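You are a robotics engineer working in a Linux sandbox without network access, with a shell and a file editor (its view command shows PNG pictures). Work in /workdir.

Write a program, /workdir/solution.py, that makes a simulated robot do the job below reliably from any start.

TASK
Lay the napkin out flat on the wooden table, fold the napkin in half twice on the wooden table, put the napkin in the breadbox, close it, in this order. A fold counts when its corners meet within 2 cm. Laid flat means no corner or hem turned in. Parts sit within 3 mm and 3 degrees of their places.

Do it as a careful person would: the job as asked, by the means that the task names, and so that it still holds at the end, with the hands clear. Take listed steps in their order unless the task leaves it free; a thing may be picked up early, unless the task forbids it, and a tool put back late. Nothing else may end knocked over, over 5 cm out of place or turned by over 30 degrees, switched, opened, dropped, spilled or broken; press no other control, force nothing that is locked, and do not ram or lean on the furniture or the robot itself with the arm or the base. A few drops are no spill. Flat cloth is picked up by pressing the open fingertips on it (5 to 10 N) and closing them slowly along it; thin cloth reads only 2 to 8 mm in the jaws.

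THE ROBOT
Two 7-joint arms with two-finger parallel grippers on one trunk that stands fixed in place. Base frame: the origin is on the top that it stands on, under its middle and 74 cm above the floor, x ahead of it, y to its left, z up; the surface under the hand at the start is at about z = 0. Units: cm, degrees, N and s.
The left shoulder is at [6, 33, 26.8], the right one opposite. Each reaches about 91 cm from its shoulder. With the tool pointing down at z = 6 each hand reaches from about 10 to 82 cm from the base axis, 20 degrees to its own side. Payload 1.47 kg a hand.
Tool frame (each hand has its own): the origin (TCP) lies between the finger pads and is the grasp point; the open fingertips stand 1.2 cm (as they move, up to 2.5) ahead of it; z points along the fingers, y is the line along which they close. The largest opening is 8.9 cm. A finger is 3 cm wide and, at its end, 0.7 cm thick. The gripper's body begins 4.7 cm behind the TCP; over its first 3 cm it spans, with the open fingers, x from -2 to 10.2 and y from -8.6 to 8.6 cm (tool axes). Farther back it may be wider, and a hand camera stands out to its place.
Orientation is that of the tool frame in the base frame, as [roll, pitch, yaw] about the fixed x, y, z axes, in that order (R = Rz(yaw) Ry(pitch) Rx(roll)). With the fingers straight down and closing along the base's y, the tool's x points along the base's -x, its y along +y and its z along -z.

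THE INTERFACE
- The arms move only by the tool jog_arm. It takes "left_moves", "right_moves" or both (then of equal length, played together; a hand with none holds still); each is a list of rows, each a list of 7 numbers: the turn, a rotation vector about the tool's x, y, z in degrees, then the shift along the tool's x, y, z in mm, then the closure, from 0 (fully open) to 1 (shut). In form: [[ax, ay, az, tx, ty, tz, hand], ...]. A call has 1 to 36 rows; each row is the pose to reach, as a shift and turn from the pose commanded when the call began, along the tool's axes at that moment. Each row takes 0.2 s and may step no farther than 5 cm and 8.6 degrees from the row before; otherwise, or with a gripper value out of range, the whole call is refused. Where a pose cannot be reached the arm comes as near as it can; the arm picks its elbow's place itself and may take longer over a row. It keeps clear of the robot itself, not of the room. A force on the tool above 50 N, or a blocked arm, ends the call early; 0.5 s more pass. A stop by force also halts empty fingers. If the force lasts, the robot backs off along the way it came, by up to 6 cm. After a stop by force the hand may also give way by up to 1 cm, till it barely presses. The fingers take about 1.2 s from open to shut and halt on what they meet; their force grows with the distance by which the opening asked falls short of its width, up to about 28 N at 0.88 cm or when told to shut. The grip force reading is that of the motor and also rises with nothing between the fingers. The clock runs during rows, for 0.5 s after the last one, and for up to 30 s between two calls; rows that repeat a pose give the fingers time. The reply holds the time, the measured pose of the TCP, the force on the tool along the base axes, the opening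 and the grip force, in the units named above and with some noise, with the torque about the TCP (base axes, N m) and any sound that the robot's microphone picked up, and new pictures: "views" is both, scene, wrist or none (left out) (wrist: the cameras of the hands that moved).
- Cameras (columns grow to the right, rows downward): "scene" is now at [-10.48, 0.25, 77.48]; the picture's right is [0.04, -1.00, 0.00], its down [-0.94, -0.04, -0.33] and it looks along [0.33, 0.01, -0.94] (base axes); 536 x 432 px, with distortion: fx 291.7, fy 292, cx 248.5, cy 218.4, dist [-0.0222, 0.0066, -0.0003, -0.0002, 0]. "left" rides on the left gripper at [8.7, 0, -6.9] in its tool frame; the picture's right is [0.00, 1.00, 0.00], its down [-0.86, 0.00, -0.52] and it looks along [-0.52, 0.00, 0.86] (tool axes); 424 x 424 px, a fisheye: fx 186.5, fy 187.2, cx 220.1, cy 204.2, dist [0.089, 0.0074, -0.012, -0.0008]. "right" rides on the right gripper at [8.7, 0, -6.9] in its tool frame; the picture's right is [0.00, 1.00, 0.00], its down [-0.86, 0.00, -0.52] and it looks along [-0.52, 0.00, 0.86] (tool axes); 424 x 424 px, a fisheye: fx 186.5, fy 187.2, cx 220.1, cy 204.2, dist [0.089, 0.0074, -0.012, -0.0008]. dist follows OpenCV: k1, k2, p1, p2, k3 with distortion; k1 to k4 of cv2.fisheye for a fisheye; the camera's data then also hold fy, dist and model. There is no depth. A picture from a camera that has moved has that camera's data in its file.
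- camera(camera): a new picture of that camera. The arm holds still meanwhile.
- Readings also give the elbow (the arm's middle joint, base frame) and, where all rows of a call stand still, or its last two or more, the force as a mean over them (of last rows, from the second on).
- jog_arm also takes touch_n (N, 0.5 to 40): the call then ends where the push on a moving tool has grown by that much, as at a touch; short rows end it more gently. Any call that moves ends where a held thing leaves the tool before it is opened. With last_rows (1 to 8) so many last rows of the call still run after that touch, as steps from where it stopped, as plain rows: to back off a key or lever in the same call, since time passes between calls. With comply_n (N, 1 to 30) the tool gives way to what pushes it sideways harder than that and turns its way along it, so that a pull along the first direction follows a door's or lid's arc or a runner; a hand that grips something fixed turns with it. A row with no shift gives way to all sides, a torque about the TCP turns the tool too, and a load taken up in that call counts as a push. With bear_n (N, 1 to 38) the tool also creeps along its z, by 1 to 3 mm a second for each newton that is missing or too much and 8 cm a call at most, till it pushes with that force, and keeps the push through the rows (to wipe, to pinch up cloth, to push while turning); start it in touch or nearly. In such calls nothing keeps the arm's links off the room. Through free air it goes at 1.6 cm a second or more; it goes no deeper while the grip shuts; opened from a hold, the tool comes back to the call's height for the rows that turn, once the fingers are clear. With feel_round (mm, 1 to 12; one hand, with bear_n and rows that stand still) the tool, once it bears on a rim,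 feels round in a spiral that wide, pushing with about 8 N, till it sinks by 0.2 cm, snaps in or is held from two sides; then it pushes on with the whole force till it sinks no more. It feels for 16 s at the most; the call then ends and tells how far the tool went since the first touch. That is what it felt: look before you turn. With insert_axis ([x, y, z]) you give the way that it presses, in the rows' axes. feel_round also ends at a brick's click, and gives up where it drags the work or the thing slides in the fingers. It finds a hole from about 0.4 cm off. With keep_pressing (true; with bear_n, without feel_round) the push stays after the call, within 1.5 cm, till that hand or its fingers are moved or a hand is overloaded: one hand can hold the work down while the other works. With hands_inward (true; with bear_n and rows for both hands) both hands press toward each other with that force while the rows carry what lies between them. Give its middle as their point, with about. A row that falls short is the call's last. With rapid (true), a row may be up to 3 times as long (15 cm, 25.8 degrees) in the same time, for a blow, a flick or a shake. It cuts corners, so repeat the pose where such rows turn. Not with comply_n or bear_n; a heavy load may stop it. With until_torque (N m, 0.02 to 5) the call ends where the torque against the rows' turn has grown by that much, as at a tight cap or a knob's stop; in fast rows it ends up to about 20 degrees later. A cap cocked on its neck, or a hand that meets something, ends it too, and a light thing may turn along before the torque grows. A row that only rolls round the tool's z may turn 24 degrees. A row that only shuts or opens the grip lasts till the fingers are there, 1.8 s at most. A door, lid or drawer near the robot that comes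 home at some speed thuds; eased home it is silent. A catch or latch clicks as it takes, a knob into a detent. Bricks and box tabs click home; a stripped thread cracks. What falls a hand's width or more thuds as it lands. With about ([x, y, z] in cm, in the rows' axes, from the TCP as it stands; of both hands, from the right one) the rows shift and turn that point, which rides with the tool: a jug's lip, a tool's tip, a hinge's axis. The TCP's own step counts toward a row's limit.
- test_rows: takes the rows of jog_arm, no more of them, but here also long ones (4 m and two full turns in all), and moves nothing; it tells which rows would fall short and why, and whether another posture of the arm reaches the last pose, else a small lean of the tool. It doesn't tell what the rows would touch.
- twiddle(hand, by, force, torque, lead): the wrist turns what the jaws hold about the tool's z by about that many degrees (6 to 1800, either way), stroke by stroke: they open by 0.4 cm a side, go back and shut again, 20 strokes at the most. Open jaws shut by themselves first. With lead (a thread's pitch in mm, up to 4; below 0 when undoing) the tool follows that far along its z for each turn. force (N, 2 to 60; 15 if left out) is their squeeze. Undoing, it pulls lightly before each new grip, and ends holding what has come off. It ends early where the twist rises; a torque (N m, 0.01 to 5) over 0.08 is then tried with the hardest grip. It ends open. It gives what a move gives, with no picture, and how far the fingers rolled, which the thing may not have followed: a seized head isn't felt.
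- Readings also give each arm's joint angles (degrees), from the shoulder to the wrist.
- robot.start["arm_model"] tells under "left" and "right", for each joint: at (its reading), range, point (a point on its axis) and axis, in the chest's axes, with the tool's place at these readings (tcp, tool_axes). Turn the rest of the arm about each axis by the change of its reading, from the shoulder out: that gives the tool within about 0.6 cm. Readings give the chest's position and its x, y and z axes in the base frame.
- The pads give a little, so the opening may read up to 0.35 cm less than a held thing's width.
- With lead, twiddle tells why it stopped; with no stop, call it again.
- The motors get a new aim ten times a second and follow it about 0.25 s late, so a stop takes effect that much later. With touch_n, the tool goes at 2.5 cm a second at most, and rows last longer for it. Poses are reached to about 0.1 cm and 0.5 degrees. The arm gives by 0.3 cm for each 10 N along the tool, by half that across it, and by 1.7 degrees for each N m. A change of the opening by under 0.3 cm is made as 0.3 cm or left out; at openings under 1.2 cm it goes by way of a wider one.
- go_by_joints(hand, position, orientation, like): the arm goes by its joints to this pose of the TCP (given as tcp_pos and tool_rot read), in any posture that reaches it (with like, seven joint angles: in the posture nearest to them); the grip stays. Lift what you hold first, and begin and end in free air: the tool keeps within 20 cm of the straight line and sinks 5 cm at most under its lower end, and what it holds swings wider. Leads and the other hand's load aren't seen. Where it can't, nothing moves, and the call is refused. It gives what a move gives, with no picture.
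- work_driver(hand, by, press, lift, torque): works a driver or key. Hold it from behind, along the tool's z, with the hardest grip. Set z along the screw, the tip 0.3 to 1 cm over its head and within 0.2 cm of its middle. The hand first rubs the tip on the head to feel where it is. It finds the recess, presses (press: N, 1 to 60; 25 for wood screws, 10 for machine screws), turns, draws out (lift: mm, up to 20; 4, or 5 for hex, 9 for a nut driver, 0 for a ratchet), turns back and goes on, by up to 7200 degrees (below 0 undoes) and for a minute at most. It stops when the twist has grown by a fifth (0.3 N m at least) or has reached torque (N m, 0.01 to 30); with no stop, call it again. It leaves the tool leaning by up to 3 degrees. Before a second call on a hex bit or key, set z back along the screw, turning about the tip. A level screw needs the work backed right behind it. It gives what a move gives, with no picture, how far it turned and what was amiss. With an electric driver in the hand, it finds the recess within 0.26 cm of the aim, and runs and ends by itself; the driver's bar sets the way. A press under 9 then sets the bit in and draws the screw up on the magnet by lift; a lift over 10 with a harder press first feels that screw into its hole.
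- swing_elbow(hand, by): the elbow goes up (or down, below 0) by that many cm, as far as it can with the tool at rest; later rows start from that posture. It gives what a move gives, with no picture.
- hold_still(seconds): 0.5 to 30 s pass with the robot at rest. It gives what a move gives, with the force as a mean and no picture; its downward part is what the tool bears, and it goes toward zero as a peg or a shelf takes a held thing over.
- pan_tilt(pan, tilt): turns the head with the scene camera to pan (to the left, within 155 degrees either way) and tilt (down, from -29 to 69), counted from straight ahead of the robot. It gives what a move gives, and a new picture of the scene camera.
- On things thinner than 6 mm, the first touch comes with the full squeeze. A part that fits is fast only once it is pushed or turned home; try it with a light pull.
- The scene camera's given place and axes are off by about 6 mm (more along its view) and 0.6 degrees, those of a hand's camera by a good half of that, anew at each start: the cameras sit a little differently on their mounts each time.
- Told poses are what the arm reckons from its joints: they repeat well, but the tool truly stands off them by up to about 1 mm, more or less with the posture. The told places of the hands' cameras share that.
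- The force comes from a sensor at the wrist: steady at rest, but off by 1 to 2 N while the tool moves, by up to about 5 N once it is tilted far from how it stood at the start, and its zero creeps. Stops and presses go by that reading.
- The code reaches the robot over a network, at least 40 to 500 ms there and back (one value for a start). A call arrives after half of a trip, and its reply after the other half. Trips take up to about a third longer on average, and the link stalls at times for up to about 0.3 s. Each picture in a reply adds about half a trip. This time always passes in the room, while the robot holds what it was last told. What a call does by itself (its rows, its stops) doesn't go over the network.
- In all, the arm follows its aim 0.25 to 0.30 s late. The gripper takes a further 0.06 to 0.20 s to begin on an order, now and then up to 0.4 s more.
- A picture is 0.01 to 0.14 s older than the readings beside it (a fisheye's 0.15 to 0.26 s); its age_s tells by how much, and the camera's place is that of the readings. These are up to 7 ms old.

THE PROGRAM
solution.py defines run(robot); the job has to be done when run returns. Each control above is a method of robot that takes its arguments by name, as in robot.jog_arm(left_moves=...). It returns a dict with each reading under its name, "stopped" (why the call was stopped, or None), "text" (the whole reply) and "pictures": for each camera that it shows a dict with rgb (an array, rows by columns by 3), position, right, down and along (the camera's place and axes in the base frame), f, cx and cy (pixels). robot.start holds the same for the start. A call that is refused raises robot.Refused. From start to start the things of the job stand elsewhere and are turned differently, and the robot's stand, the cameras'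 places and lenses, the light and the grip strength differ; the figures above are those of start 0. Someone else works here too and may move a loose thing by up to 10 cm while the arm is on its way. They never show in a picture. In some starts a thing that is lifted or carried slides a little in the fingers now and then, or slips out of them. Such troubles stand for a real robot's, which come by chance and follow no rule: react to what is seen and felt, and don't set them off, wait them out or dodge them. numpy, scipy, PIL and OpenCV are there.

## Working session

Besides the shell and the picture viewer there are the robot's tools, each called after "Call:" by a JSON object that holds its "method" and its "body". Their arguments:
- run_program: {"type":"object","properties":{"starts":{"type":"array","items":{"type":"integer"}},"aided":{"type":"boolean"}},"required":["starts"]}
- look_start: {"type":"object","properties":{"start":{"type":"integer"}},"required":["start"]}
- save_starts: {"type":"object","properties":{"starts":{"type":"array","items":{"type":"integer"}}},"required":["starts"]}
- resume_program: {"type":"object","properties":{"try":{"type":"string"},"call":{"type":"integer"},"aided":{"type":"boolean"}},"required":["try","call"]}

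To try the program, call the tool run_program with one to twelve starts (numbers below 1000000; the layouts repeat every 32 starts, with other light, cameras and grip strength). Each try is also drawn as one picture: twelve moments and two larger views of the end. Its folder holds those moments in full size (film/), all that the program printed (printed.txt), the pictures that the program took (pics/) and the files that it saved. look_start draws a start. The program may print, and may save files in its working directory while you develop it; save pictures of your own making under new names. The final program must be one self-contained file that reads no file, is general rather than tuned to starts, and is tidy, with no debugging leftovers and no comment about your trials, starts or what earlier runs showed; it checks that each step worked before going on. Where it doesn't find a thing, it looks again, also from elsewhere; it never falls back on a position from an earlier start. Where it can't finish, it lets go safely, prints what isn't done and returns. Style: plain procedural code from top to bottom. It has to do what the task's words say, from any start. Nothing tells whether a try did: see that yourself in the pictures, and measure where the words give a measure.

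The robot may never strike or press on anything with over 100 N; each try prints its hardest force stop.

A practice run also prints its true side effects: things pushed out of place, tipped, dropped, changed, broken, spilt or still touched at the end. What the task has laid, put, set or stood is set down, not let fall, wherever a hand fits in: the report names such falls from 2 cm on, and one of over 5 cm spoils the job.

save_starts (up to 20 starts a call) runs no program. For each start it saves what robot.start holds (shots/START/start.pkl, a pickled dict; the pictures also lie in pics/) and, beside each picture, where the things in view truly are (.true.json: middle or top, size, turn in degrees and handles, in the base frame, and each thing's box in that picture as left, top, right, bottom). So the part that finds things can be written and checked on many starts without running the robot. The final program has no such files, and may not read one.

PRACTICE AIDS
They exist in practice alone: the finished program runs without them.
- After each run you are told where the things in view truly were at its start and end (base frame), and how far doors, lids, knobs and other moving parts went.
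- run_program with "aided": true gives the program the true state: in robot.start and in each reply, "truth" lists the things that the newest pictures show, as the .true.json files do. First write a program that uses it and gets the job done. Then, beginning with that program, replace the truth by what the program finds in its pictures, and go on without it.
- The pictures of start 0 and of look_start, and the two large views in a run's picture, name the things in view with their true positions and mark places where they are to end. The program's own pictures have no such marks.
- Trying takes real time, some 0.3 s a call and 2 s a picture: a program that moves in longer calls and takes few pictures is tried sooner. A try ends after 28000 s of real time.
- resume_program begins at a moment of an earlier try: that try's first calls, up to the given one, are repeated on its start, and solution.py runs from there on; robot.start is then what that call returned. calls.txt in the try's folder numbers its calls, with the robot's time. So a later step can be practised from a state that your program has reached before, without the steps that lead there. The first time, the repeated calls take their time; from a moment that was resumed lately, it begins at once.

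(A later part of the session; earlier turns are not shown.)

```bash
cd /workdir/dev; sed -n 1,420p main.py
```

```text
CLOTH, NEAR = 33.6, 23.0
TAIL, RIDGE, SKEW = 0.7, 3.7, 50
BITE, TAUT, SLANT = TAIL + RIDGE, 27.3, 34


HELD_BIAS = np.array([-0.08, 0.1, 0.0])
SIDES = (("left", 1), ("right", -1))
CORNERS = (45, 135, -135, -45)


def at(q, z):
    return np.r_[q[:2], z, q[3:]]


def off(q, xy, dz=0.0):
    return q + np.r_[xy, dz, 0, 0, 0]


def width(h):
    return S["last"][h + "_grip_width"]


def picture(h, tag):
    pic = corrected(note(S["robot"].camera(camera=h))["pictures"][h], S["mount"][h])
    keep(pic, tag)
    return pic


def go(h, pose, grip=None):
    """Through free air to the pose; by the joints if the elbow has wandered or the turn is long."""
    if h == "left" and pose[1] < S["right"][1] + 24 and S["right"][1] > -44:
        rise()
        go("right", P([36, -54], 22, -45), 0)
    for again in (False, True):
        if again or abs(sideways(h)) > 5 or abs(twist(h, pose, pose[3]) - twist(h, S[h], S[h][3])) > 80:
            swing(h, pose)
        stopped = move({h: [pose, pose]}, 4.5, 8.3, curved=True, grips=None if grip is None else {h: grip})["stopped"]
        if not stopped and np.linalg.norm(S[h][:3] - pose[:3]) < 1.5:
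            return raise_elbows([h], 7)
    raise Trouble(f"the {h} hand can't get to {pose[:3].round()}")


def rise(z=14):
    """Lifts the low hands; the right one first comes out from under the left arm."""
    if S["right"][1] > 26:
        move({"right": at(off(S["right"], [3, 22 - S["right"][1]]), max(S["right"][2], 8))})
    low = {h: at(S[h], z) for h in HANDS if S[h][2] < z - 3}
    if low:
        move(low)


def park_right():
    park = P([44, -30], 22, -45)
    if S["right"][1] > -44 and np.abs(S["right"] - park).max() > 1.5:
        go("right", park, 0)


def zone():
    """The free stretch of table between the box and the lid."""
    half = lambda q: SIDE / 2 * np.abs(unit(q[2])).sum()
    return S["box"][1] + half(S["box"]), S["lid"][1] - half(S["lid"])


def update_things(view):
    for name, top in (("box", RIM), ("lid", PLATE)):
        if np.linalg.norm(view["eye"][:2] - S[name][:2]) < 48:
            score, place = find_square(view, top, S[name])
            if score > 0.27:
                if np.linalg.norm(place[:2] - S[name][:2]) > 2:
                    log("   MOVED", name, S[name].round(1), place.round(1), round(score, 2))
                S[name] = place


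def look(tag, xy=None, z=27, cam=0):
    rise()
    park_right()
    go("left", P([37, zone()[0] + 20] if xy is None else xy, z, cam), 0)
    view = top_view(picture("left", tag), 0.4)
    show(tag); nap()
    return view


def survey_table():
    S["mount"] = {}
    move({"left": shifted("left", dz=0.2), "right": P([36, -16], 28, 150)}, grips={"left": 0, "right": 0})
    swing("right", P([34, -26], 24, -20))
    swing("left", P([40, 2], 30, 0))
    for h in HANDS:
        pic = snap(h, "mount")
        error, quality = mount_error(pic)
        log("mount", h, error.round(2), round(quality, 2))
        S["mount"][h] = error if quality > 0.25 else np.zeros(3)
    for y in (2, 50, 25, 65, -15):
        go("left", P([40, y], 30, 0))
        view = top_view(picture("left", "zone"), 0)
        for near in ([40, y - 16], [40, y + 6]):
            place = find_square(view, 3, find_square(view, 3, near)[1])[1]
            name = "lid" if find_knob(view, place, 7)[0] > 0.3 else "box"
            score, place = find_square(view, PLATE if name == "lid" else RIM, place)
            log("  square", name, round(score, 2), place.round(1))
            if score > 0.35 and name not in S:
                S[name] = place
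        if "edge" not in S and "box" in S and far_edge(view, S["box"][1] + 17, S["box"][1] + 42):
            S["edge"] = far_edge(view, S["box"][1] + 17, S["box"][1] + 42) - 0.8
        if cloth_mask(view).any():
            S["seen"] = outline(cloth_mask(view)).mean(0)
        if all(k in S for k in ("box", "lid", "edge")):
            log("  table", S["box"], S["lid"], S["edge"]); lid_truth()
            return
    raise Trouble("the box, its lid or the table's edge was not found")


def over(xy):
    """Where the left hand best looks down on a place from."""
    out = np.asarray(xy) - BASE["left"]
    if xy[1] > 42 and xy[0] < 28:
        return BASE["left"] + unit(min(angle(out), 85) - 5) * max(31, np.linalg.norm(out)), 22, min(angle(out), 85) + 65
    return np.array([np.clip(xy[0], 36, 45), max(xy[1], -20)]), 27, 0


def find_napkin(tag):
    """The rim of the napkin, from a view that shows as much of it as can be had."""
    best = None
    for place in (S.pop("seen", None), None, np.array([12.0, 58.0]), np.array([34.0, -10.0]), np.array([40.0, 55.0])):
        for _ in range(2):
            view = look(tag, *(() if place is None else over(place)))
            update_things(view)
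            mask = cloth_mask(view)
            if mask.sum() * RES**2 < 25:
                break
            rim = survey(view, mask)
            if best is None or rim["seen"].mean() > best["seen"].mean():
                best = rim
            if rim["seen"].mean() > 0.93:
                return rim
            place = (rim["rim"].min(0) + rim["rim"].max(0)) / 2
        if best is not None:
            return best
    raise Trouble("the napkin is not in sight")


def surface(xy):
    """Height of what lies under a fingertip here, or None where a finger can't press."""
    for name, inner, top in (("box", SIDE / 2 - 3, 0.6), ("lid", SIDE / 2 + 1, PLATE)):
        d = np.abs(np.array([unit(S[name][2]), unit(S[name][2] + 90)]) @ (xy - S[name][:2])).max()
        if d < inner:
            return None if name == "lid" and d < 5 else top
        if name == "box" and d < SIDE / 2 + 2:
            return None
    return None if xy[0] > S["edge"] + 0.3 else 0.0


def can_pinch(h, tip, out):
    xy = tip - BITE * unit(out)
    heights = [surface(xy), surface(tip - unit(out) * TAIL)]
    clear = np.linalg.norm(xy) > 14 and (np.linalg.norm(xy - BASE["right"]) > 20 if h == "left" else xy[1] < 27)
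    return None not in heights and heights[0] == heights[1] and 19.5 < np.linalg.norm(xy - BASE[h]) < 73 and clear


def hold(h, xy, z, cam):
    """Like air, within the wrist's range; a hand leans away from its own base when close to it, the right one also from the left arm."""
    roll = twist(h, S[h], S[h][3]) + wrap(twist(h, xy, cam) - twist(h, S[h], S[h][3]))
    out = xy - BASE[h]
    pose = air(h, xy, z, angle(out) + np.clip(roll, -162, 162))
    pose[4:] += unit(angle(out)) * 2.4 * max(0, NEAR - np.hypot(np.linalg.norm(out), z - 3))
    if h == "right" and xy[0] < 36:
        pose[5] = min(pose[5], -np.clip(xy[1] - 26, 0, 10))
    return pose


def level(h, xy, cam):
    """The lean that a hand needs to get down here, laid along its camera's bearing so that both fingertips stay level."""
    out = xy - BASE[h]
    lean = air(h, xy, 3, cam)[4:] + unit(angle(out)) * 2.4 * max(0, NEAR - np.linalg.norm(out))
    share = lean @ unit(cam) / (np.linalg.norm(lean) + 1e-9)
    return unit(cam) * np.linalg.norm(lean) * share / max(share**2, 0.4)


def give_way(h, cam, gap):
    """The lean by which the right hand keeps its wrist off the left one's when they work close together."""
    return unit(cam) * 8.5 * (gap < 16 and h == "right")


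def descend(poses):
    move({h: at(q, 7.5) for h, q in poses.items()})
    move(poses, 1.0, touch_n=10)
    if any(np.linalg.norm(S[h][:3] - q[:3]) > 1.2 for h, q in poses.items()):
        show("short", *poses)
        raise Trouble("a hand could not get down to the napkin")


def reach_over(spots, opening, rolls=None):
    """Brings each hand over its spot, given with its camera's bearing, and gives the poses that are just above the cloth."""
    gap = np.linalg.norm(spots["left"][0] - spots["right"][0]) if len(spots) == 2 else np.inf
    poses = {h: P(xy, (surface(xy) or 0) + 3.2, cam, level(h, xy, cam) + give_way(h, cam, gap) + (rolls[h] if rolls else 0)) for h, (xy, cam) in spots.items()}
    rise(11)
    for h in HANDS:
        if h in poses:
            go(h, at(poses[h], 11), closure(opening))
    return poses


def press(hands, opening):
    """Presses the open fingertips down and rolls each hand until both of its fingers bear."""
    rest, half = S["last"], opening / 2 + 0.35
    roll, gain = dict.fromkeys(hands, 0.0), dict.fromkeys(hands, 2.8)
    for rows in (6, 3, 3, 3, 3):
        r = play({h: [S[h] + np.r_[0, 0, 0, 0, roll[h] * unit(S[h][3] + 90)]] * rows for h in hands}, bear_n=8)
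        shares = {}
        for h in hands:
            f, m = (np.subtract(r[h + key], rest[h + key]) for key in ("_force", "_moment"))
            shares[h] = (100 * np.array([-m[1], m[0]]) - 2.3 * f[:2]) @ unit(S[h][3] + 90) / max(f[2], 3) / half
            gain[h] /= 2 if shares[h] * roll[h] > 0.1 else 1
            roll[h] = -gain[h] / half * np.clip(shares[h], -1, 1)
        log("     press", *(f"{h} {shares[h]:.2f} z {S[h][2]:.2f}" for h in hands))
        if max(map(abs, shares.values())) < 0.45:
            break


def gather(drifts, start, end=0.0, force=8):
    """Closes the pressed fingers along the cloth, or opens them; each hand drifts so far for each cm that it closes."""
    for _ in range(3):
        widths = [*np.linspace(start, end, int(abs(start - end) / 0.5) + 2)[1:], end]
        paths = {h: [off(S[h], drift * (start - w)) for w in widths] for h, drift in drifts.items()}
        if not play(paths, {h: [closure(w) for w in widths] for h in drifts}, bear_n=force)["stopped"]:
            break
        start = min(map(width, drifts))
    show("gathered", *drifts)


def pinch(tips, ridge=RIDGE, tail=TAIL):
    """tips: for each hand, a tip of the cloth, the bearing in which it points, and the bearing of the hand's camera. The outer finger presses on the tip and draws it to the inner one. A hand that comes up with less than two layers bites deeper."""
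    outs = {h: unit(tips[h][1]) for h in tips}
    poses = reach_over({h: (xy - outs[h] * (tail + ridge / 2), cam) for h, (xy, _, cam) in tips.items()}, ridge)
    descend(poses)
    empty = list(tips)
    for tries in range(3):
        opening = ridge + 0.9 * tries
        if tries:
            move({h: [shifted(h, dz=1.5)] for h in empty})
            let_go(empty, opening)
            move({h: off(poses[h], -outs[h] * (0.5 + 1.3 * tries), 0.4) for h in empty}, 1.0)
        press(empty, opening)
        gather({h: -0.45 * outs[h] for h in empty}, opening)
        S["out"].update({h: tips[h][1] - S[h][3] for h in empty})
        empty = [h for h in tips if width(h) < 0.135]
        if not empty:
            return
        log("   EMPTY", empty)
    nap()
    raise Trouble("a pinch came up empty")


def outward(h):
    """The bearing of the tip that this hand holds."""
    return S[h][3] + S["out"][h]


def carry(goals, step=4.0, **kw):
    r = move(goals, step, **kw)
    if (r["stopped"] and "touch_n" not in kw) or any(width(h) < 0.05 for h in goals):
        show("lost", *goals)
        raise Trouble("the napkin was lost or a hand was stopped")


def let_go(hands, opening=3.0):
    play({h: [S[h]] for h in hands}, grips={h: closure(opening) for h in hands})


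def unpinch(hands, opening=RIDGE + 1.2):
    """The pinch in reverse: presses the fingertips down, the outer one the harder, and draws the ridge flat."""
    move({h: np.r_[S[h][:4], level(h, S[h][:2], S[h][3]) + give_way(h, S[h][3], span()[2]) + 1.2 * unit(outward(h))] for h in hands})
    play({h: [S[h]] * 5 for h in hands}, bear_n=4)
    widths = [0, *np.linspace(0, opening, 9)[1:], opening]
    play({h: [off(S[h], unit(outward(h)) * w * 0.47) for w in widths] for h in hands}, {h: [closure(w) for w in widths] for h in hands}, bear_n=4)
    show("unpinched", *hands)
    move({h: shifted(h, dz=9) for h in hands}, step=2.5)


def recover():
    """Sets down whatever is still held and opens the hands."""
    try:
        set_down()
    except Trouble:
        pass
    let_go(HANDS)


def set_down():
    held = [h for h in HANDS if S["grip"][h] > 0.97 and width(h) > 0.1]
    if any(S[h][2] > 7 for h in held):
        h = held[0]
        let_go([other for other in HANDS if other != h])
        if h == "left":
            move({"right": shifted("right", dy=-8, dz=max(0, 14 - S["right"][2]))})
            park_right()
            draw_in()
        else:
            move({"left": shifted("left", dy=8, dz=max(0, 14 - S["left"][2]))})
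            go("left", P([42, zone()[0] + 52], 24, 0))
            y, cam = zone()[0] + 14, S[h][3]
            move({h: [air(h, [S["edge"] + dx, y], z, cam) for dx, z in ((-14, 42), (3, 38), (3, 26), (-8, 15), (-36, 4.5))]})
    elif held and max(S[h][2] for h in held) < 3.6:
        unpinch(held)


def cam_for(h, tip, out):
    """The camera's bearing for a pinch: the one that keeps it ahead of the hands in the carry, if the wrist allows."""
    cam = out - 90 * dict(SIDES)[h]
    return cam if abs(twist(h, tip, cam)) < 150 else cam + 180


def lift(z):
    """The left hand's way up with what it holds, clear of its own shoulder."""
    q = S["left"]
    out = q[:2] - BASE["left"]
    return [at(q, min(q[2] + 10, z)), air("left", BASE["left"] + unit(angle(out)) * np.clip(np.linalg.norm(out), 34, 45), z, q[3])]


def draw_in():
    """Hangs what the left hand holds over the table's far edge and draws it in, so that its lowest corner comes to lie free."""
    h, y0 = "left", zone()[0]
    start, end = np.array([S["edge"] + 4, y0 + 36]), np.array([S["edge"] - 37, y0 + 5.5])
    carry({h: lift(47) + [air(h, start, 45, 10)]}, 4.5, curved=True)
    carry({h: [air(h, start + (end - start) * t, z, 10 - 50 * t) for t, z in ((0, 28), (0.25, 17), (0.6, 9), (1, 4.5))]}, 4)
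    S["used"] = S["used"][:1] + [end]


def drape(tip, out):
    pinch({"left": (tip, out, cam_for("left", tip, out))}, 4.6, 1.2)
    S["used"] = [tip]
    draw_in()
    let_go(["left"])


def abreast(mid, z, line, gap, cams):
    """Both hands on a line of this bearing from the right one to the left one."""
    return {h: hold(h, mid + side * unit(line) * gap / 2, z, cams[h]) + np.r_[0, 0, 0, 0, give_way(h, cams[h], gap)] for h, side in (("left", 1), ("right", -1))}


def together(*stages):
    return {h: [s[h] for s in stages] for h in HANDS}


def line_of(right, left):
    return 90 + wrap(angle(left[:2] - right[:2]) - 90)


def span():
    """The middle between the hands, the bearing from the right one to the left one, and their distance."""
    return (S["left"][:2] + S["right"][:2]) / 2, line_of(S["right"], S["left"]), np.linalg.norm(S["left"][:2] - S["right"][:2])


def middle():
    """Where the napkin is laid out: along the far edge, with all its corners in reach."""
    return np.array([S["edge"] - 17.8, max(zone()[0] + 20, min(33, 33 - 1.6 * (S["edge"] - 54.3)))])


def spread(side, skew, widest):
    """Hangs the napkin between the hands, draws it taut up to the widest gap, and lays it out: toward the far edge (side 1) or from over it (side -1). skew: the bearing of the held tips from the held edge's outer side."""
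    mid, line, gap = span()
    turns = {h: wrap(90 - 90 * side + side * s * skew - outward(h)) for h, s in SIDES}
    cams = {h: S[h][3] for h in HANDS}
    stage = lambda xy, z, t, slack=0.4: abreast(np.array(xy), z, line + (90 - line) * t, gap - slack, {h: cams[h] + turns[h] * t for h in HANDS})
    centre = middle()
    centre[1] = max(centre[1], zone()[0] + 5 + max(gap, widest) / 2)
    first = mid + 10 * side * unit(line + 90)
    first[0] = np.clip(first[0], 28, 46)
    high = np.array([S["edge"] - (24 if side > 0 else 12), centre[1]])
    carry(together(stage(mid, 7, 0), stage(first, 23, 0.5), stage(high, 35, 1)), 3)
    raise_elbows(HANDS)
    if widest > gap + 0.5:
        r = move(stage(high, 35, 1, gap - widest), 0.25, touch_n=2.5)
        log("   stretch", round(gap, 1), "to", round(span()[2], 1), "of", round(widest, 1), bool(r["stopped"])); show("taut", *HANDS)
        gap = span()[2] - 0.6 * bool(r["stopped"])
    end = centre + [side * (CLOTH / 2 - BITE * unit(skew)[0]), max(0, 13 - gap / 2)]
    end[0] = max(end[0], 22)
    low = side < 0 and S["rounds"] % 2
    log("   comb", side, "LOW" if low else "HIGH")
    hang = np.array([max(21.5, end[0] - 32) if side > 0 else S["edge"] + 3 + 2 * low, end[1]])
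    carry(together(stage(hang, 36, 1), stage(hang, 36, 1)), 3)
    path = ((0, 34.5), (0.08, 32.5), (0.22, 29.5), (0.53, 20), (0.84, 9)) if side > 0 else ((0, 9), (0.07, 5.2), (0.25, 4.4), (0.7, 4)) if low else ((0, 25), (0.22, 17), (0.7, 8))
    carry(together(*[stage(hang + (end - hang) * t, z, 1) for t, z in path], stage(end - [1.3 * side, 0], path[-1][1] / 4 + 3, 1, 0.2), stage(end, 3.4, 1, 0)), 3)
    show("down", *HANDS)
    unpinch(HANDS)


def corner_near(rim, guess, out, span=7.0):
    """Where the two edges that leave a corner meet, or None if they aren't seen."""
    normals, levels = [], []
    for side in (1, -1):
        t, n = unit(out + 180 + 45 * side), unit(out - 45 * side)
        s, d = (rim - guess) @ t, (rim - guess) @ n
        near = (s > 2.5) & (s < span) & (np.abs(d) < np.minimum(s - 0.5, 3.5))
        if near.sum() < 10:
            return None
        normals.append(n)
        levels.append(guess @ n + np.median(d[near]))
    return np.linalg.solve(normals, levels)


def sides_of(corners):
    c = np.array([corners[out] for out in CORNERS])
    return np.linalg.norm(c - np.roll(c, -1, 0), axis=1)


def rectangle(rim):
    """The corners of a roughly oblong rim by their bearings, its yaw, its four sides, and how far each corner's tip falls short."""
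    if len(rim) < 100:
        raise Trouble("the napkin is not in sight")
    box = cv2.boxPoints(cv2.minAreaRect(rim.astype(np.float32))).astype(float)
    yaw = wrap(angle(box[1] - box[0]), 90)
    corners, short = {}, {}
    for out in CORNERS:
        c = box[np.argmax(box @ unit(out + yaw))]
        for _ in range(2):
            better = corner_near(rim, c, out + yaw, 9)
            c = c if better is None else better
```

```bash
cd /workdir/dev; sed -n 421,900p main.py
```

```text
        corners[out], short[out] = c, c @ unit(out + yaw) - (rim @ unit(out + yaw)).max()
    c, sides = np.array(list(corners.values())), sides_of(corners)
    area = cv2.contourArea(rim.astype(np.float32))
    dent = max(cv2.pointPolygonTest(c.astype(np.float32), tuple(map(float, p)), True) for p in rim[::3])
    log("   rect", {k: v.round(1).tolist() for k, v in corners.items()}, "yaw", round(yaw), "sides", sides.round(1), "short", np.round(list(short.values()), 1), "area", round(area), "dent", round(dent, 1))
    return {"corners": corners, "yaw": yaw, "sides": sides, "short": short, "area": area, "dent": dent}


def nearly_open(r):
    return 29 < r["sides"].min() and r["sides"].max() < 38 and r["area"] > 1020


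def lies_open(r):
    """Whether it is open but for pleats; a hem that is turned in shortens two opposite sides."""
    sides = r["sides"]
    return sides.min() > 31 and np.maximum(sides[:2], sides[2:]).min() > 32.8 and r["area"] > 1080 and r["dent"] < 2.1 and max(r["short"].values()) < 1.7


def lies_well(r):
    """Whether the hands can get at it for the first fold."""
    c = r["corners"]
    return abs(r["yaw"]) < 15 and all(can_pinch(h, c[out * s], out * s + r["yaw"]) for h, s in SIDES for out in (45, 135))


def corner_close(corner, out):
    """A corner as seen from straight above and near, how far its tip falls short of it, and how short or blunt the tip is."""
    go("left", P(corner - 8 * unit(out), 12, out), 0)
    rim = outline(cloth_mask(top_view(picture("left", f"c{out:.0f}"), 0.1)))
    for _ in range(2):
        better = corner_near(rim, corner, out, 8)
        if better is None or np.linalg.norm(rim - better, axis=1).min() > 6:
            return corner, 3.0, 3.0
        corner = better
    near = rim[np.linalg.norm(rim - corner, axis=1) < 7]
    short = (corner - near) @ unit(out)
    blunt = np.ptp(near[short < short.min() + 0.4] @ unit(out + 90))
    log("     corner", round(out), "short %.2f blunt %.2f" % (short.min(), blunt))
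    return corner, short.min(), max(short.min(), blunt - 1.05)


def stroke(corner, out):
    """Pins a corner with one finger and strokes its curled tip flat with the other."""
    h, spot = "left", corner - 4.2 * unit(out)
    descend(reach_over({h: (spot, cam_for(h, spot, out))}, 1.2, {h: -1.5 * unit(out)}))
    widths = [1.2] * 5 + [2, 3, 4, 5, 6, 6]
    play({h: [off(S[h], unit(out) * (w - 1.2) / 2) for w in widths]}, grips={h: [closure(w) for w in widths]}, bear_n=3)
    show("stroked", h)
    move({h: shifted(h, dz=7)}, 3.5)


def inspect(r):
    """The rectangle again, with each corner looked at closely and stroked if it is curled, and the flaw that is left at each."""
    corners, short, flaws = {}, {}, {}
    for c in (135, 45, -45, -135):
        corners[c], short[c], flaws[c] = corner_close(r["corners"][c], c + r["yaw"])
        if 0.8 < flaws[c] < 2.0:
            log("   curled", c, round(flaws[c], 2)); nap()
            stroke(corners[c], c + r["yaw"])
            corners[c], short[c], flaws[c] = corner_close(corners[c], c + r["yaw"])
    log("   close", {k: v.round(1).tolist() for k, v in corners.items()}, "flaws", np.round(list(flaws.values()), 2), "sides", sides_of(corners).round(1), "diag", np.round([np.linalg.norm(corners[c] - corners[c - 180]) - short[c] - short[c - 180] for c in (45, 135)], 2)); nap()
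    return {**r, "corners": corners, "short": short, "sides": sides_of(corners)}, flaws


def diagonals(r):
    """The tips of the corners, and the two diagonals between them, the shorter first, each with the bearing of its left end."""
    c = {out: xy - r["short"][out] * unit(out + r["yaw"]) for out, xy in r["corners"].items()}
    return c, *sorted((np.linalg.norm(c[a] - c[a - 180]), a) for a in (45, 135))


def square_up(r):
    """Pulls the shorter diagonal out to its length, or the folds' corners would pass each other by."""
    c, (least, a), (most, _) = diagonals(r)
    outs = {"left": angle(c[a] - c[a - 180]), "right": angle(c[a - 180] - c[a])}
    spots = {h: c[end] - 4.0 * unit(outs[h]) for h, end in (("left", a), ("right", a - 180))}
    descend(reach_over({h: (spots[h], cam_for(h, spots[h], outs[h])) for h in HANDS}, 0.4))
    play({h: [S[h]] * 5 for h in HANDS}, bear_n=4)
    pull = np.linspace(0, (np.clip(most - 0.2, 46.9, 47.4) - least) / 2 + 0.25, 7)[[1, 2, 3, 4, 5, 6, 6, 6]]
    play({h: [off(S[h], unit(outs[h]) * t) for t in pull] for h in HANDS}, bear_n=4)
    show("pulled", *HANDS)
    move({h: shifted(h, dz=6) for h in HANDS}, 2.5)


def open_hem(r, turned):
    """The hem by which to draw an open napkin in. The table's edge combs the two trailing corners out; taking the right hem brings each corner round to them in turn."""
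    doubtful = turned + [c for i, c in enumerate(CORNERS) if r["sides"][[i - 1, i]].max() < CLOTH - 0.5]
    for face in (180, -90) if -45 in doubtful and -135 not in doubtful else (-90, 180):
        pair = {}
        for h, s in SIDES:
            c = wrap(face - 45 * s)
            pair[h] = (r["corners"][c] - unit(c + r["yaw"]) * np.clip(r["short"][c] - 0.6, 0, 6), face + r["yaw"] - s * SKEW)
        if all(can_pinch(h, *pair[h]) for h in HANDS) and line_of(pair["right"][0], pair["left"][0]) < 197:
            return pair


def assign(a, b):
    """The ways in which the two hands can take these two tips, each with the side to which the edge from a to b then faces."""
    for (right, left), side in (((a, b), 1), ((b, a), -1)):
        line = line_of(right[0], left[0])
        if -20 < line < 197 and can_pinch("right", *right) and can_pinch("left", *left):
            yield {"right": right, "left": left}, side, abs(line - 90)


def best_hem(sv):
    """The best hem on the rim that the two hands can take: its score, their tips with the bearings for the pinches, and the side to which it faces."""
    o, n = sv["rim"], len(sv["rim"])
    ends = tips(sv, 35)
    best = (0, None, 0)
    for a in ends:
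        for b in ends:
            i, j = a["i"], b["i"]
            run = np.arange(i, i + (j - i) % n) % n
            length, chord = 0.2 * len(run), np.linalg.norm(o[j] - o[i])
            if not 23 < chord < 35.5 or length > min(chord / 0.86, 38):
                continue
            share = sv["hem"][run[10:-10]].mean()
            score, grips = share - 0.04 * abs(chord - 33), []
            for t, way in ((a, 1), (b, -1)):
                along = angle(o[(t["i"] + 40 * way) % n] - o[(t["i"] + 8 * way) % n])
                diagonal = along + 180 + way * 45
                tip = corner_near(o, t["at"] + 0.5 * unit(diagonal), diagonal)
                short = 2.0 if tip is None else (tip - t["at"]) @ unit(diagonal)
                square = abs(short - 0.5) < 0.6 and t["bend"] < 105
                score += min(t["runs"][way > 0], 8) / 60 - 0.1 * np.clip(short - 0.8, 0, 1.5)
                grips.append((tip, along + 180 + way * (90 - SKEW)) if square else (t["at"] - 0.8 * unit(t["out"]), t["out"]))
            log("   hem?", o[i].round(1), o[j].round(1), round(chord, 1), round(share, 2), round(score, 2))
            for pair, side, turn in assign(*grips):
                merit = score - 0.0007 * turn - 0.06 * side - 0.08 * (side == S.get("side"))
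                if share > 0.6 and merit > best[0]:
                    best = (merit, pair, side)
    return best


def long_way(sv):
    """The two ends of a napkin that lies drawn out along its diagonal, one of them a little way along a hem, so that the two flaps between them are unlike."""
    o, n = sv["rim"], len(sv["rim"])
    far = np.linalg.norm(o[::3, None] - o[::3], axis=2)
    if far.max() < 36:
        return None
    ends = [3 * i for i in np.unravel_index(far.argmax(), far.shape)]
    options = []
    for i, j in (ends, ends[::-1]):
        for way in (1, -1):
            run = min((hem_from(sv, j, way) - j) * way % n, 45)
            k = (j + way * run) % n
            axis = angle(o[k] - o[i])
            out = axis if run < 25 else axis + wrap(sv["heading"][(k - 8 * way) % n] - 90 - axis) * 0.7
            for pair, _, _ in assign((o[i] + 0.8 * unit(axis), axis + 180), (o[k] - 0.8 * unit(out), out)):
                options.append((run + 15 * (np.linalg.norm(o[j] - S["used"][-1]) > 15), pair))
    return max(options, key=lambda t: t[0])[1] if options else None


def best_tip(sv):
    """The place to hang the napkin from, a free corner if there is one, and its bearing."""
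    o = sv["rim"]
    centre = o.mean(0)
    options = [(t["at"], t["out"], min(t["bend"], 90) / 10 + np.minimum(t["runs"], 7).sum()) for t in tips(sv, 40)]
    options += [(o[i], sv["heading"][i] - 90, -10) for i in range(0, len(o), 10)]
    options += [(p + unit(out) * BITE, out, -30) for p in (centre + o[::20]) / 2 for out in (0, 90)]
    merit = lambda t: t[2] + 0.5 * np.linalg.norm(t[0] - centre) + (1.5 if centre[0] < 24 else 0) * (t[0][0] - centre[0]) - 2 * max(0, 22 - np.linalg.norm(t[0] - BITE * unit(t[1]) - BASE["left"])) - 12 * sum(np.linalg.norm(t[0] - q) < 8 for q in S["used"])
    options = [t for t in options if can_pinch("left", t[0], t[1])]
    if not options:
        raise Trouble("no part of the napkin can be reached")
    return max(options, key=merit)[:2]


def take(pair):
    pinch({h: (*grip, cam_for(h, *grip)) for h, grip in pair.items()})


def lay_flat(last=None):
    """Works the napkin open until it lies flat and square, and gives its rectangle."""
    before = pulls = ease = 0
    while S["rounds"] > 0 and time.time() - S["t0"] < S["real"]:
        S["rounds"] -= 1
        try:
            if zone()[1] < middle()[1] + 20 and (last or zone()[1] - zone()[0] < 46):
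                push_lid_aside()
            sv = find_napkin("u%02d" % (ROUNDS - S["rounds"]))
            r = rectangle(sv["rim"])
            turned = [c for c, short in r["short"].items() if short > 1.6]
            if lies_open(r) and lies_well(r):
                r, flaws = inspect(r)
                turned = [c for c in CORNERS if flaws[c] > 0.97 + ease / 3]
                _, (least, _), (most, _) = diagonals(r)
                square = least > max(46.75, most - 0.8) - ease / 2
                if not turned and square and min(r["sides"].min() + 0.35, (r["sides"][:2] + r["sides"][2:]).min() / 2) > 33.25 - ease:
                    return r
                if not turned and not square and pulls < 2:
                    log("-> square")
                    pulls += 1
                    square_up(r)
                    continue
                ease = min(ease + 0.12, 0.6)
            merit, hem, side = best_hem(sv)
            ends = long_way(sv) if last == "drape" else None
            pair = open_hem(r, turned) if nearly_open(r) else None
            if pair:
                log("-> open", turned, pair)
                last, before, pulls, S["side"] = "spread", 0, 0, -1
                take(pair)
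                spread(-1, SKEW, TAUT)
            elif hem and r["area"] > 340 and (last or r["area"] > 450) and merit > (0.58 if ends else 0.45) and (last != "spread" or r["area"] > min(before + 40, 950)):
                log("-> spread", round(merit, 2), side, hem)
                last, before, S["side"] = "spread", r["area"], side
                take(hem)
                spread(side, SKEW, TAUT)
            elif ends:
                log("-> long way", ends)
                last, S["side"] = "long", 0
                take(ends)
                spread(-1, 90, min(span()[2] + 5, 38))
            else:
                tip, out = best_tip(sv)
                log("-> drape", tip.round(1), round(out))
                last = "drape"
                drape(tip, out)
        except Trouble as e:
            log("   TROUBLE:", e)
            before = 0
            recover()
    raise Trouble("the napkin would not lie flat")


def overview(tag, xy, z):
    view = look(tag, xy, z)
    update_things(view)
    return {**rectangle(outline(cloth_mask(view))), "view": view}


def waves(view, spot, across):
    """The check pattern on each side of a spot as a complex number, its phase counted from the spot along this bearing."""
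    u, v = np.meshgrid(3.4 + np.arange(40) * CHECK / 20, np.arange(-1.1, 1.2, 0.2))
    found = []
    for s in (u, -u):
        pts = spot + s[..., None] * unit(across) + v[..., None] * unit(across + 90)
        red, seen = np.minimum(sample(view["red"], pts), 0.7), sample(view["ok"], pts) > 0.9
        red = (red - (red * seen).sum() / (seen.sum() + 1)) * seen
        found.append((red * np.exp(-2j * np.pi * s / CHECK)).mean())
    return np.array(found)


def waves_under(h, spot, across):
    return waves(top_view(picture(h, "ridge"), 0.3), spot, across)


def drift(before, now, gathered):
    """How far the line between the two sides has gone to the left, when each should have come in by half of what was gathered."""
    moved = wrap(np.angle(before / (now + 1e-9)) * CHECK / (2 * np.pi) + [gathered / 2, -gathered / 2], CHECK)
    log("   servo moved", (moved - [gathered / 2, -gathered / 2]).round(2), "amp", abs(before).round(2), abs(now).round(2))
    return moved.mean() * (abs(now).min() > 0.02)


def in_place(hands):
    return dict.fromkeys(hands, np.zeros(2))


def lengths(tag):
    if "truth" in S:
        k = np.array(S["truth"]["napkin"]["own_corners"])[:, :2] - S["right"][:2]
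        _, line, gap = span()
        a, b = k @ unit(line), k @ unit(line + 90)
        if gap > 20:
            log("  == true", tag, *(f"{h} w {width(h)} off {(b[m].max() + b[m].min()) / 2:+.2f} long {np.ptp(b[m]):.1f} k {a[m][b[m].argmin()] - a[m][b[m].argmax()]:+.1f} |" for h, m in (("left", a > 15), ("right", a < 15))))
        else:
            log("  == true", tag, "w", width("left"), width("right"), "off", np.round([(b[i] + b[j]) / 2 for i, j in ((0, 1), (2, 3), (0, 3), (1, 2)) if abs(b[i] - b[j]) > 10], 2), "along", a.round(1), "across", b.round(1))


def take_middle(r):
    """Pinches the napkin up along its middle line, which runs between two rows of checks; the checks also show whether both sides came in alike."""
    ends = {h: (r["corners"][45 * s] + r["corners"][135 * s]) / 2 for h, s in SIDES}
    line = angle(ends["left"] - ends["right"])
    poses, before = reach_over({h: (ends[h] - 1.7 * s * unit(line), line) for h, s in SIDES}, 5.2), {}
    for h in HANDS:
        before[h] = waves_under(h, poses[h][:2], line + 90)
        mid = -np.angle(-before[h].prod()) * CHECK / (4 * np.pi)
        before[h] = before[h] * np.exp(2j * np.pi * mid / CHECK)
        poses[h] = off(poses[h], (mid - 0.28) * unit(line + 90))
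        log("   aim", h, round(mid, 2), poses[h][:2].round(2))
    lengths("hover")
    descend(poses)
    press(HANDS, 5.2)
    gather(in_place(HANDS), 5.2)
    misses = [drift(before[h], waves_under(h, S[h][:2], line + 90), 4.7 - width(h)) for h in HANDS]
    log("  == misses", np.round(misses, 2)); lengths("pinched")
    if min(map(width, HANDS)) < 0.135 or np.abs(np.subtract(misses, 0.15)).max() > 0.55 + leeway():
        let_go(HANDS)
        raise Trouble("the napkin was not caught by its middle")


def take_strip(r):
    """Gathers the strip into a ridge midway between its open corners. A low ridge comes first, so that the layers bend together; the checks then show where the line has gone, and the hands gather the rest from there."""
    c = r["corners"]
    line = angle(0.7 * (c[45] - c[-45]) + 0.3 * (c[135] - c[-135])) - 90
    far = (c[45] + c[-45]) / 2
    spots = {"left": far + (((c[135] + c[-135]) / 2 - far) @ unit(line) + 1.7) * unit(line), "right": far - 1.7 * unit(line)}
    log("   spots", spots, round(line, 1))
    poses = reach_over({h: (spots[h], line + 90 + 90 * s) for h, s in SIDES}, 5.3)
    descend(poses)
    press(HANDS, 5.3)
    gather(in_place(HANDS), 5.3, 2.7)
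    play({h: [shifted(h, dz=0.3), shifted(h, dz=0.9), shifted(h, dz=2.5)] for h in HANDS}, dict.fromkeys(HANDS, closure(3.1)))
    move({h: [at(poses[h], 9)] * 2 for h in HANDS}, grips=dict.fromkeys(HANDS, closure(S["second"])))
    for h in HANDS:
        poses[h] = off(poses[h], unit(line + 90) * (0.15 + drift(waves(r["view"], spots[h], line + 90), waves_under(h, spots[h], line + 90), 2.2)))
    lengths("hover")
    descend(poses)
    press(HANDS, S["second"])
    gather(in_place(HANDS), S["second"])
    if S.get("peek"):
        log("  == misses", {h: round(drift(waves(r["view"], spots[h], line + 90), waves_under(h, S[h][:2], line + 90), S["second"] + 1.7 - width(h)), 2) for h in HANDS}); lengths("pinched")
    if min(map(width, HANDS)) < 0.05:
        raise Trouble("a pinch came up empty")


def held_line(pull=0.3):
    """Gives a function for the two hands' poses as they carry a line between them: its middle, height and bearing, and the hands' lean."""
    (_, line, gap), cams = span(), {h: S[h][3] for h in HANDS}
    return lambda xy, z, to, lean=(0, 0), pull=pull: {h: q + np.r_[0, 0, 0, 0, lean] for h, q in abreast(np.asarray(xy, float), z, to, gap + pull, {h: cams[h] + to - line for h in HANDS}).items()}


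def leave(way, tall, opening, floor=0.0, down=18):
    """Lets go of a ridge and lays it over this way with the back finger, like a flap, down to this slope."""
    let_go(HANDS, opening)
    arc = [(0, tall)] + [(opening / 2 - 0.1 + tall * c, tall * s) for c, s in map(unit, np.linspace(80, down, 4))]
    move({h: [at(off(S[h], along * unit(way)), floor + 2.35 + z) for along, z in arc + [(arc[-1][0], 8.5)]] for h in HANDS}, 1.5)


def state(tag, new=True):
    if S.get("peek"):
        if new:
            picture("left", tag)
        if "truth" in S:
            k = np.array(S["truth"]["napkin"]["own_corners"])
            log("  ==", tag, "call", S["n"], "w", width("left"), width("right"), "k0", k[0], "rel0", (k[1:] - k[0]).round(1).tolist(), "top", S["truth"]["napkin"]["top_z"], "max", pairs()[5].round(1))


def fold_once(r):
    """Lifts the napkin by its middle line and draws it in over the table's far edge, which combs the halves together. It is laid down aslant, so that the wrists can turn the next fold to that edge too."""
    take_middle(r)
    (mid, line, _), stage = span(), held_line()
    end = np.array([0.6 * S["edge"] - 0.9, max(27, zone()[0] + 27)])
    arc = lambda turn: end + 38 * (unit(90 - SLANT) - unit(90 - turn))
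    out = lambda beyond, z: stage([S["edge"] + beyond, arc(0)[1]], z, 90)
    carry(together(stage(mid, 20, line), out(5.5, 22), out(5.5, 22)), 2.5); state("Ah")
    carry(together(out(5.5, 8), out(3, 4.6), *[stage(arc(SLANT * t), z, 90 - SLANT * t) for t, z in ((0, 4), (0.25, 3.7), (0.5, 3.6), (0.75, 3.5), (1, 3.4))]), 2); state("Ad")
    leave(180 - SLANT, 1.5, 3.6)
    r = overview("Aend", [36, end[1] - 3], 26); state("Ae", False)
    return r


def fold_again(r):
    """Lifts the strip by its middle and draws it in over the far edge in the same way."""
    take_strip(r); state("Bp", False)
    (mid, line, _), stage = span(), held_line()
    out = lambda beyond, z: stage([S["edge"] + beyond, max(15, zone()[0] + 18)], z, 90)
    carry(together(stage(mid, 18.5, line), out(5, 20), out(5, 20)), 2.5); state("Bh")
    raise_elbows(HANDS)
    carry(together(out(5, 8), out(2.5, 4.8), out(-1, 4.2), out(-8, 3.7), out(-17.5, 3.4)), 2); state("Bd")
    root = span()[0]
    leave(180, 3.0, 3.0, down=35)
    r = overview("Bend", root + [1, 0], 18); state("Be", False)
    S["root"] = ((r["corners"][45] + r["corners"][-45]) / 2 - root)[0]
    log("   root", round(S["root"], 2))
    return r


def take_flap(r):
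    """Takes the folded napkin by the flap along its last fold: one finger pins the flap's root while the other scoops it up."""
    c, opening = r["corners"], 6.0
    line = angle(c[45] + c[135] - c[-45] - c[-135])
    line = (line + angle(c[135] - c[-135])) / 2
    out = unit(line + 90)
    start = (c[45] + c[-45]) / 2 @ out + S["root"] + opening / 2 - 0.3
    ends = {"left": c[135] - 1.7 * unit(line), "right": c[-135] + 1.7 * unit(line)}
    descend(reach_over({h: (ends[h] + (start - ends[h] @ out) * out, line - 90 + 90 * s) for h, s in SIDES}, opening, dict.fromkeys(HANDS, 3 * out)))
    press(HANDS, opening)
    gather(dict.fromkeys(HANDS, -0.48 * out), opening); state("Cp")
    if min(map(width, HANDS)) < 0.1:
        raise Trouble("the folded napkin was missed")


def stow(r):
    """Lifts the folded napkin and draws it into the box over the far rim."""
    take_flap(r)
    (mid, line, _), stage, hang = span(), held_line(0.25), S["root"] + 6.5
    box, yaw = S["box"][:2], S["box"][2]
    past = lambda s, z: stage(box + s * unit(yaw), z, yaw + 90)
    beyond = min(S["edge"] + 5, BASE["left"][0] + np.sqrt(72**2 - (BASE["left"][1] - box[1] - 7) ** 2)) - box[0]
    carry(together(stage(mid - 8 * unit(line + 90), hang - 1, line), stage([box[0] + beyond, mid[1]], hang, 90), past(beyond, hang), past(beyond, hang)), 2); state("Ch")
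    raise_elbows(HANDS)
    carry(together(past(beyond, 10), past(15, 9.8), past(11.6, 10), past(7.5, 9.3), past(3, 5), past(-2, 4.1), past(-7, 3.9)), 2); state("Cd")
    leave(yaw + 180, 2.4, 1.6, 0.6, 60)
    go("left", P(box - [2, 0], 19, 0), 0)
    pic = picture("left", "Cend"); state("Ce", False); lid_truth()
    return rectangle(outline(cloth_mask(top_view(pic, 1.0))))


def in_box_axes(xy):
    """How far from the box's middle, by the larger of the two ways along its walls."""
    return np.abs((xy - S["box"][:2]) @ unit(S["box"][2] + np.array([0, 90]))).max(-1)


def measure(name):
    """The top of the box or lid as fit_square gives it, seen from straight above."""
    for high, cam in ((0, 0), (0, 0), (10, 0), (0, 0), (0, 0), (0, 40), (0, -40), (0, 80)):
        z = RIM if name == "box" else np.interp(in_box_axes(S["lid"][:2]), [0.5, 1, 11, 13, 23, 24], PLATE + np.array([RIM - 0.6, RIM, RIM, 3, 2.5, 0]))
        aim = S[name][:2].copy()
        go("left", P(aim - 4 * unit(cam), z + 14 + high, cam), 0)
        pic = picture("left", name)
        seen, knob = find_knob(top_view(pic, z + KNOB), S["lid"], 16 + high) if name == "lid" else (0, None)
        score, place = find_square(top_view(pic, 0), z, *((knob, 3) if seen > 0.3 else (S[name], 12 + high)))
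        fit = fit_square(pic, place[:2], place[2], z) if score > 0.25 else None
        log("   measure", name, round(seen, 2), round(score, 2), place.round(1), None if fit is None else fit.round(2)); lid_truth()
        if score > 0.25:
            S[name] = place if fit is None else fit[:3]
        if fit is not None and not high and np.linalg.norm(fit[:2] - aim) < 2.5:
            return fit
    raise Trouble(f"the {name} can't be made out")


def take_lid():
    """Grips the lid's knob, and gives the height of the hand at which the lid would stand on the table."""
    for _ in range(4):
        fit = measure("lid")
        pose = P(fit[:2] - KNOB * np.radians(fit[4:]) / 2, fit[3] + KNOB - 0.2, fit[2])
        move({"left": at(pose, pose[2] + 4.5)}, grips={"left": closure(6.5)})
        if not move({"left": pose}, 1.0, touch_n=5)["stopped"]:
            play({"left": [S["left"]] * 2}, grips={"left": 1})
            show("knob", "left")
            if 2.6 < width("left") < 3.7:
                return S["left"][2] - (fit[3] - PLATE) * (fit[3] > PLATE + 0.6)
        leave_lid()
    raise Trouble("the lid's knob was missed")


def leave_lid():
    S["lid"][:2] = S["left"][:2]
    let_go(["left"], 6.5)
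    move({"left": shifted("left", dz=6)})


def push_lid_aside():
    """Slides the lid to the left, to make room for the napkin."""
    rise()
    park_right()
    take_lid()
    move({"left": shifted("left", dy=middle()[1] + 22 - zone()[1])}, 2.5)
    leave_lid()


def beside_box(z, gap=3.0):
    return P(S["box"][:2] + (SIDE + gap) * unit(S["box"][2] + 90), z, S["box"][2])


def set_lid_beside(low):
    """Takes the held lid off the box and stands it on the table, well clear of it."""
    carry({"left": [at(S["left"], low + RIM + 2), beside_box(low + RIM + 2), beside_box(low + 2), beside_box(low + 2, 12)]}, 3)
    move({"left": beside_box(low - 0.5, 12)}, 0.4, touch_n=3)


def seat_lid(low):
    """Carries the held lid over the box, lines it up by sight, and works it down into the rim; tells whether it sank in."""
    h, box = "left", S["box"]
    above = P(box[:2], low + RIM + 2, box[2])
    carry({h: [at(S[h], low + 1), beside_box(low + 1), beside_box(above[2]), above, above]}, 3)
    for _ in range(4):
        fit = fit_square(picture(h, "held"), S[h][:2], S[h][3], S[h][2] - low + PLATE)
        log("   held", None if fit is None else fit.round(2), S[h].round(2)); lid_truth()
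        if fit is None:
            break
        if np.linalg.norm(fit[4:]) > 2.5:
            return False
        miss = box - fit[:3] + HELD_BIAS
        if np.linalg.norm(miss[:2]) < 0.07 and abs(miss[2]) < 0.45:
            break
        goal = S[h] + [miss[0], miss[1], 0, miss[2], 0, 0]
        carry({h: [goal, goal]})
    slid = 0 if fit is None else S[h][2] - low + PLATE + 0.2 - fit[3]
    on_rim = low + RIM + slid * (abs(slid) > 0.35)
    carry({h: at(S[h], on_rim - 1.2)}, 0.4, touch_n=3)
```

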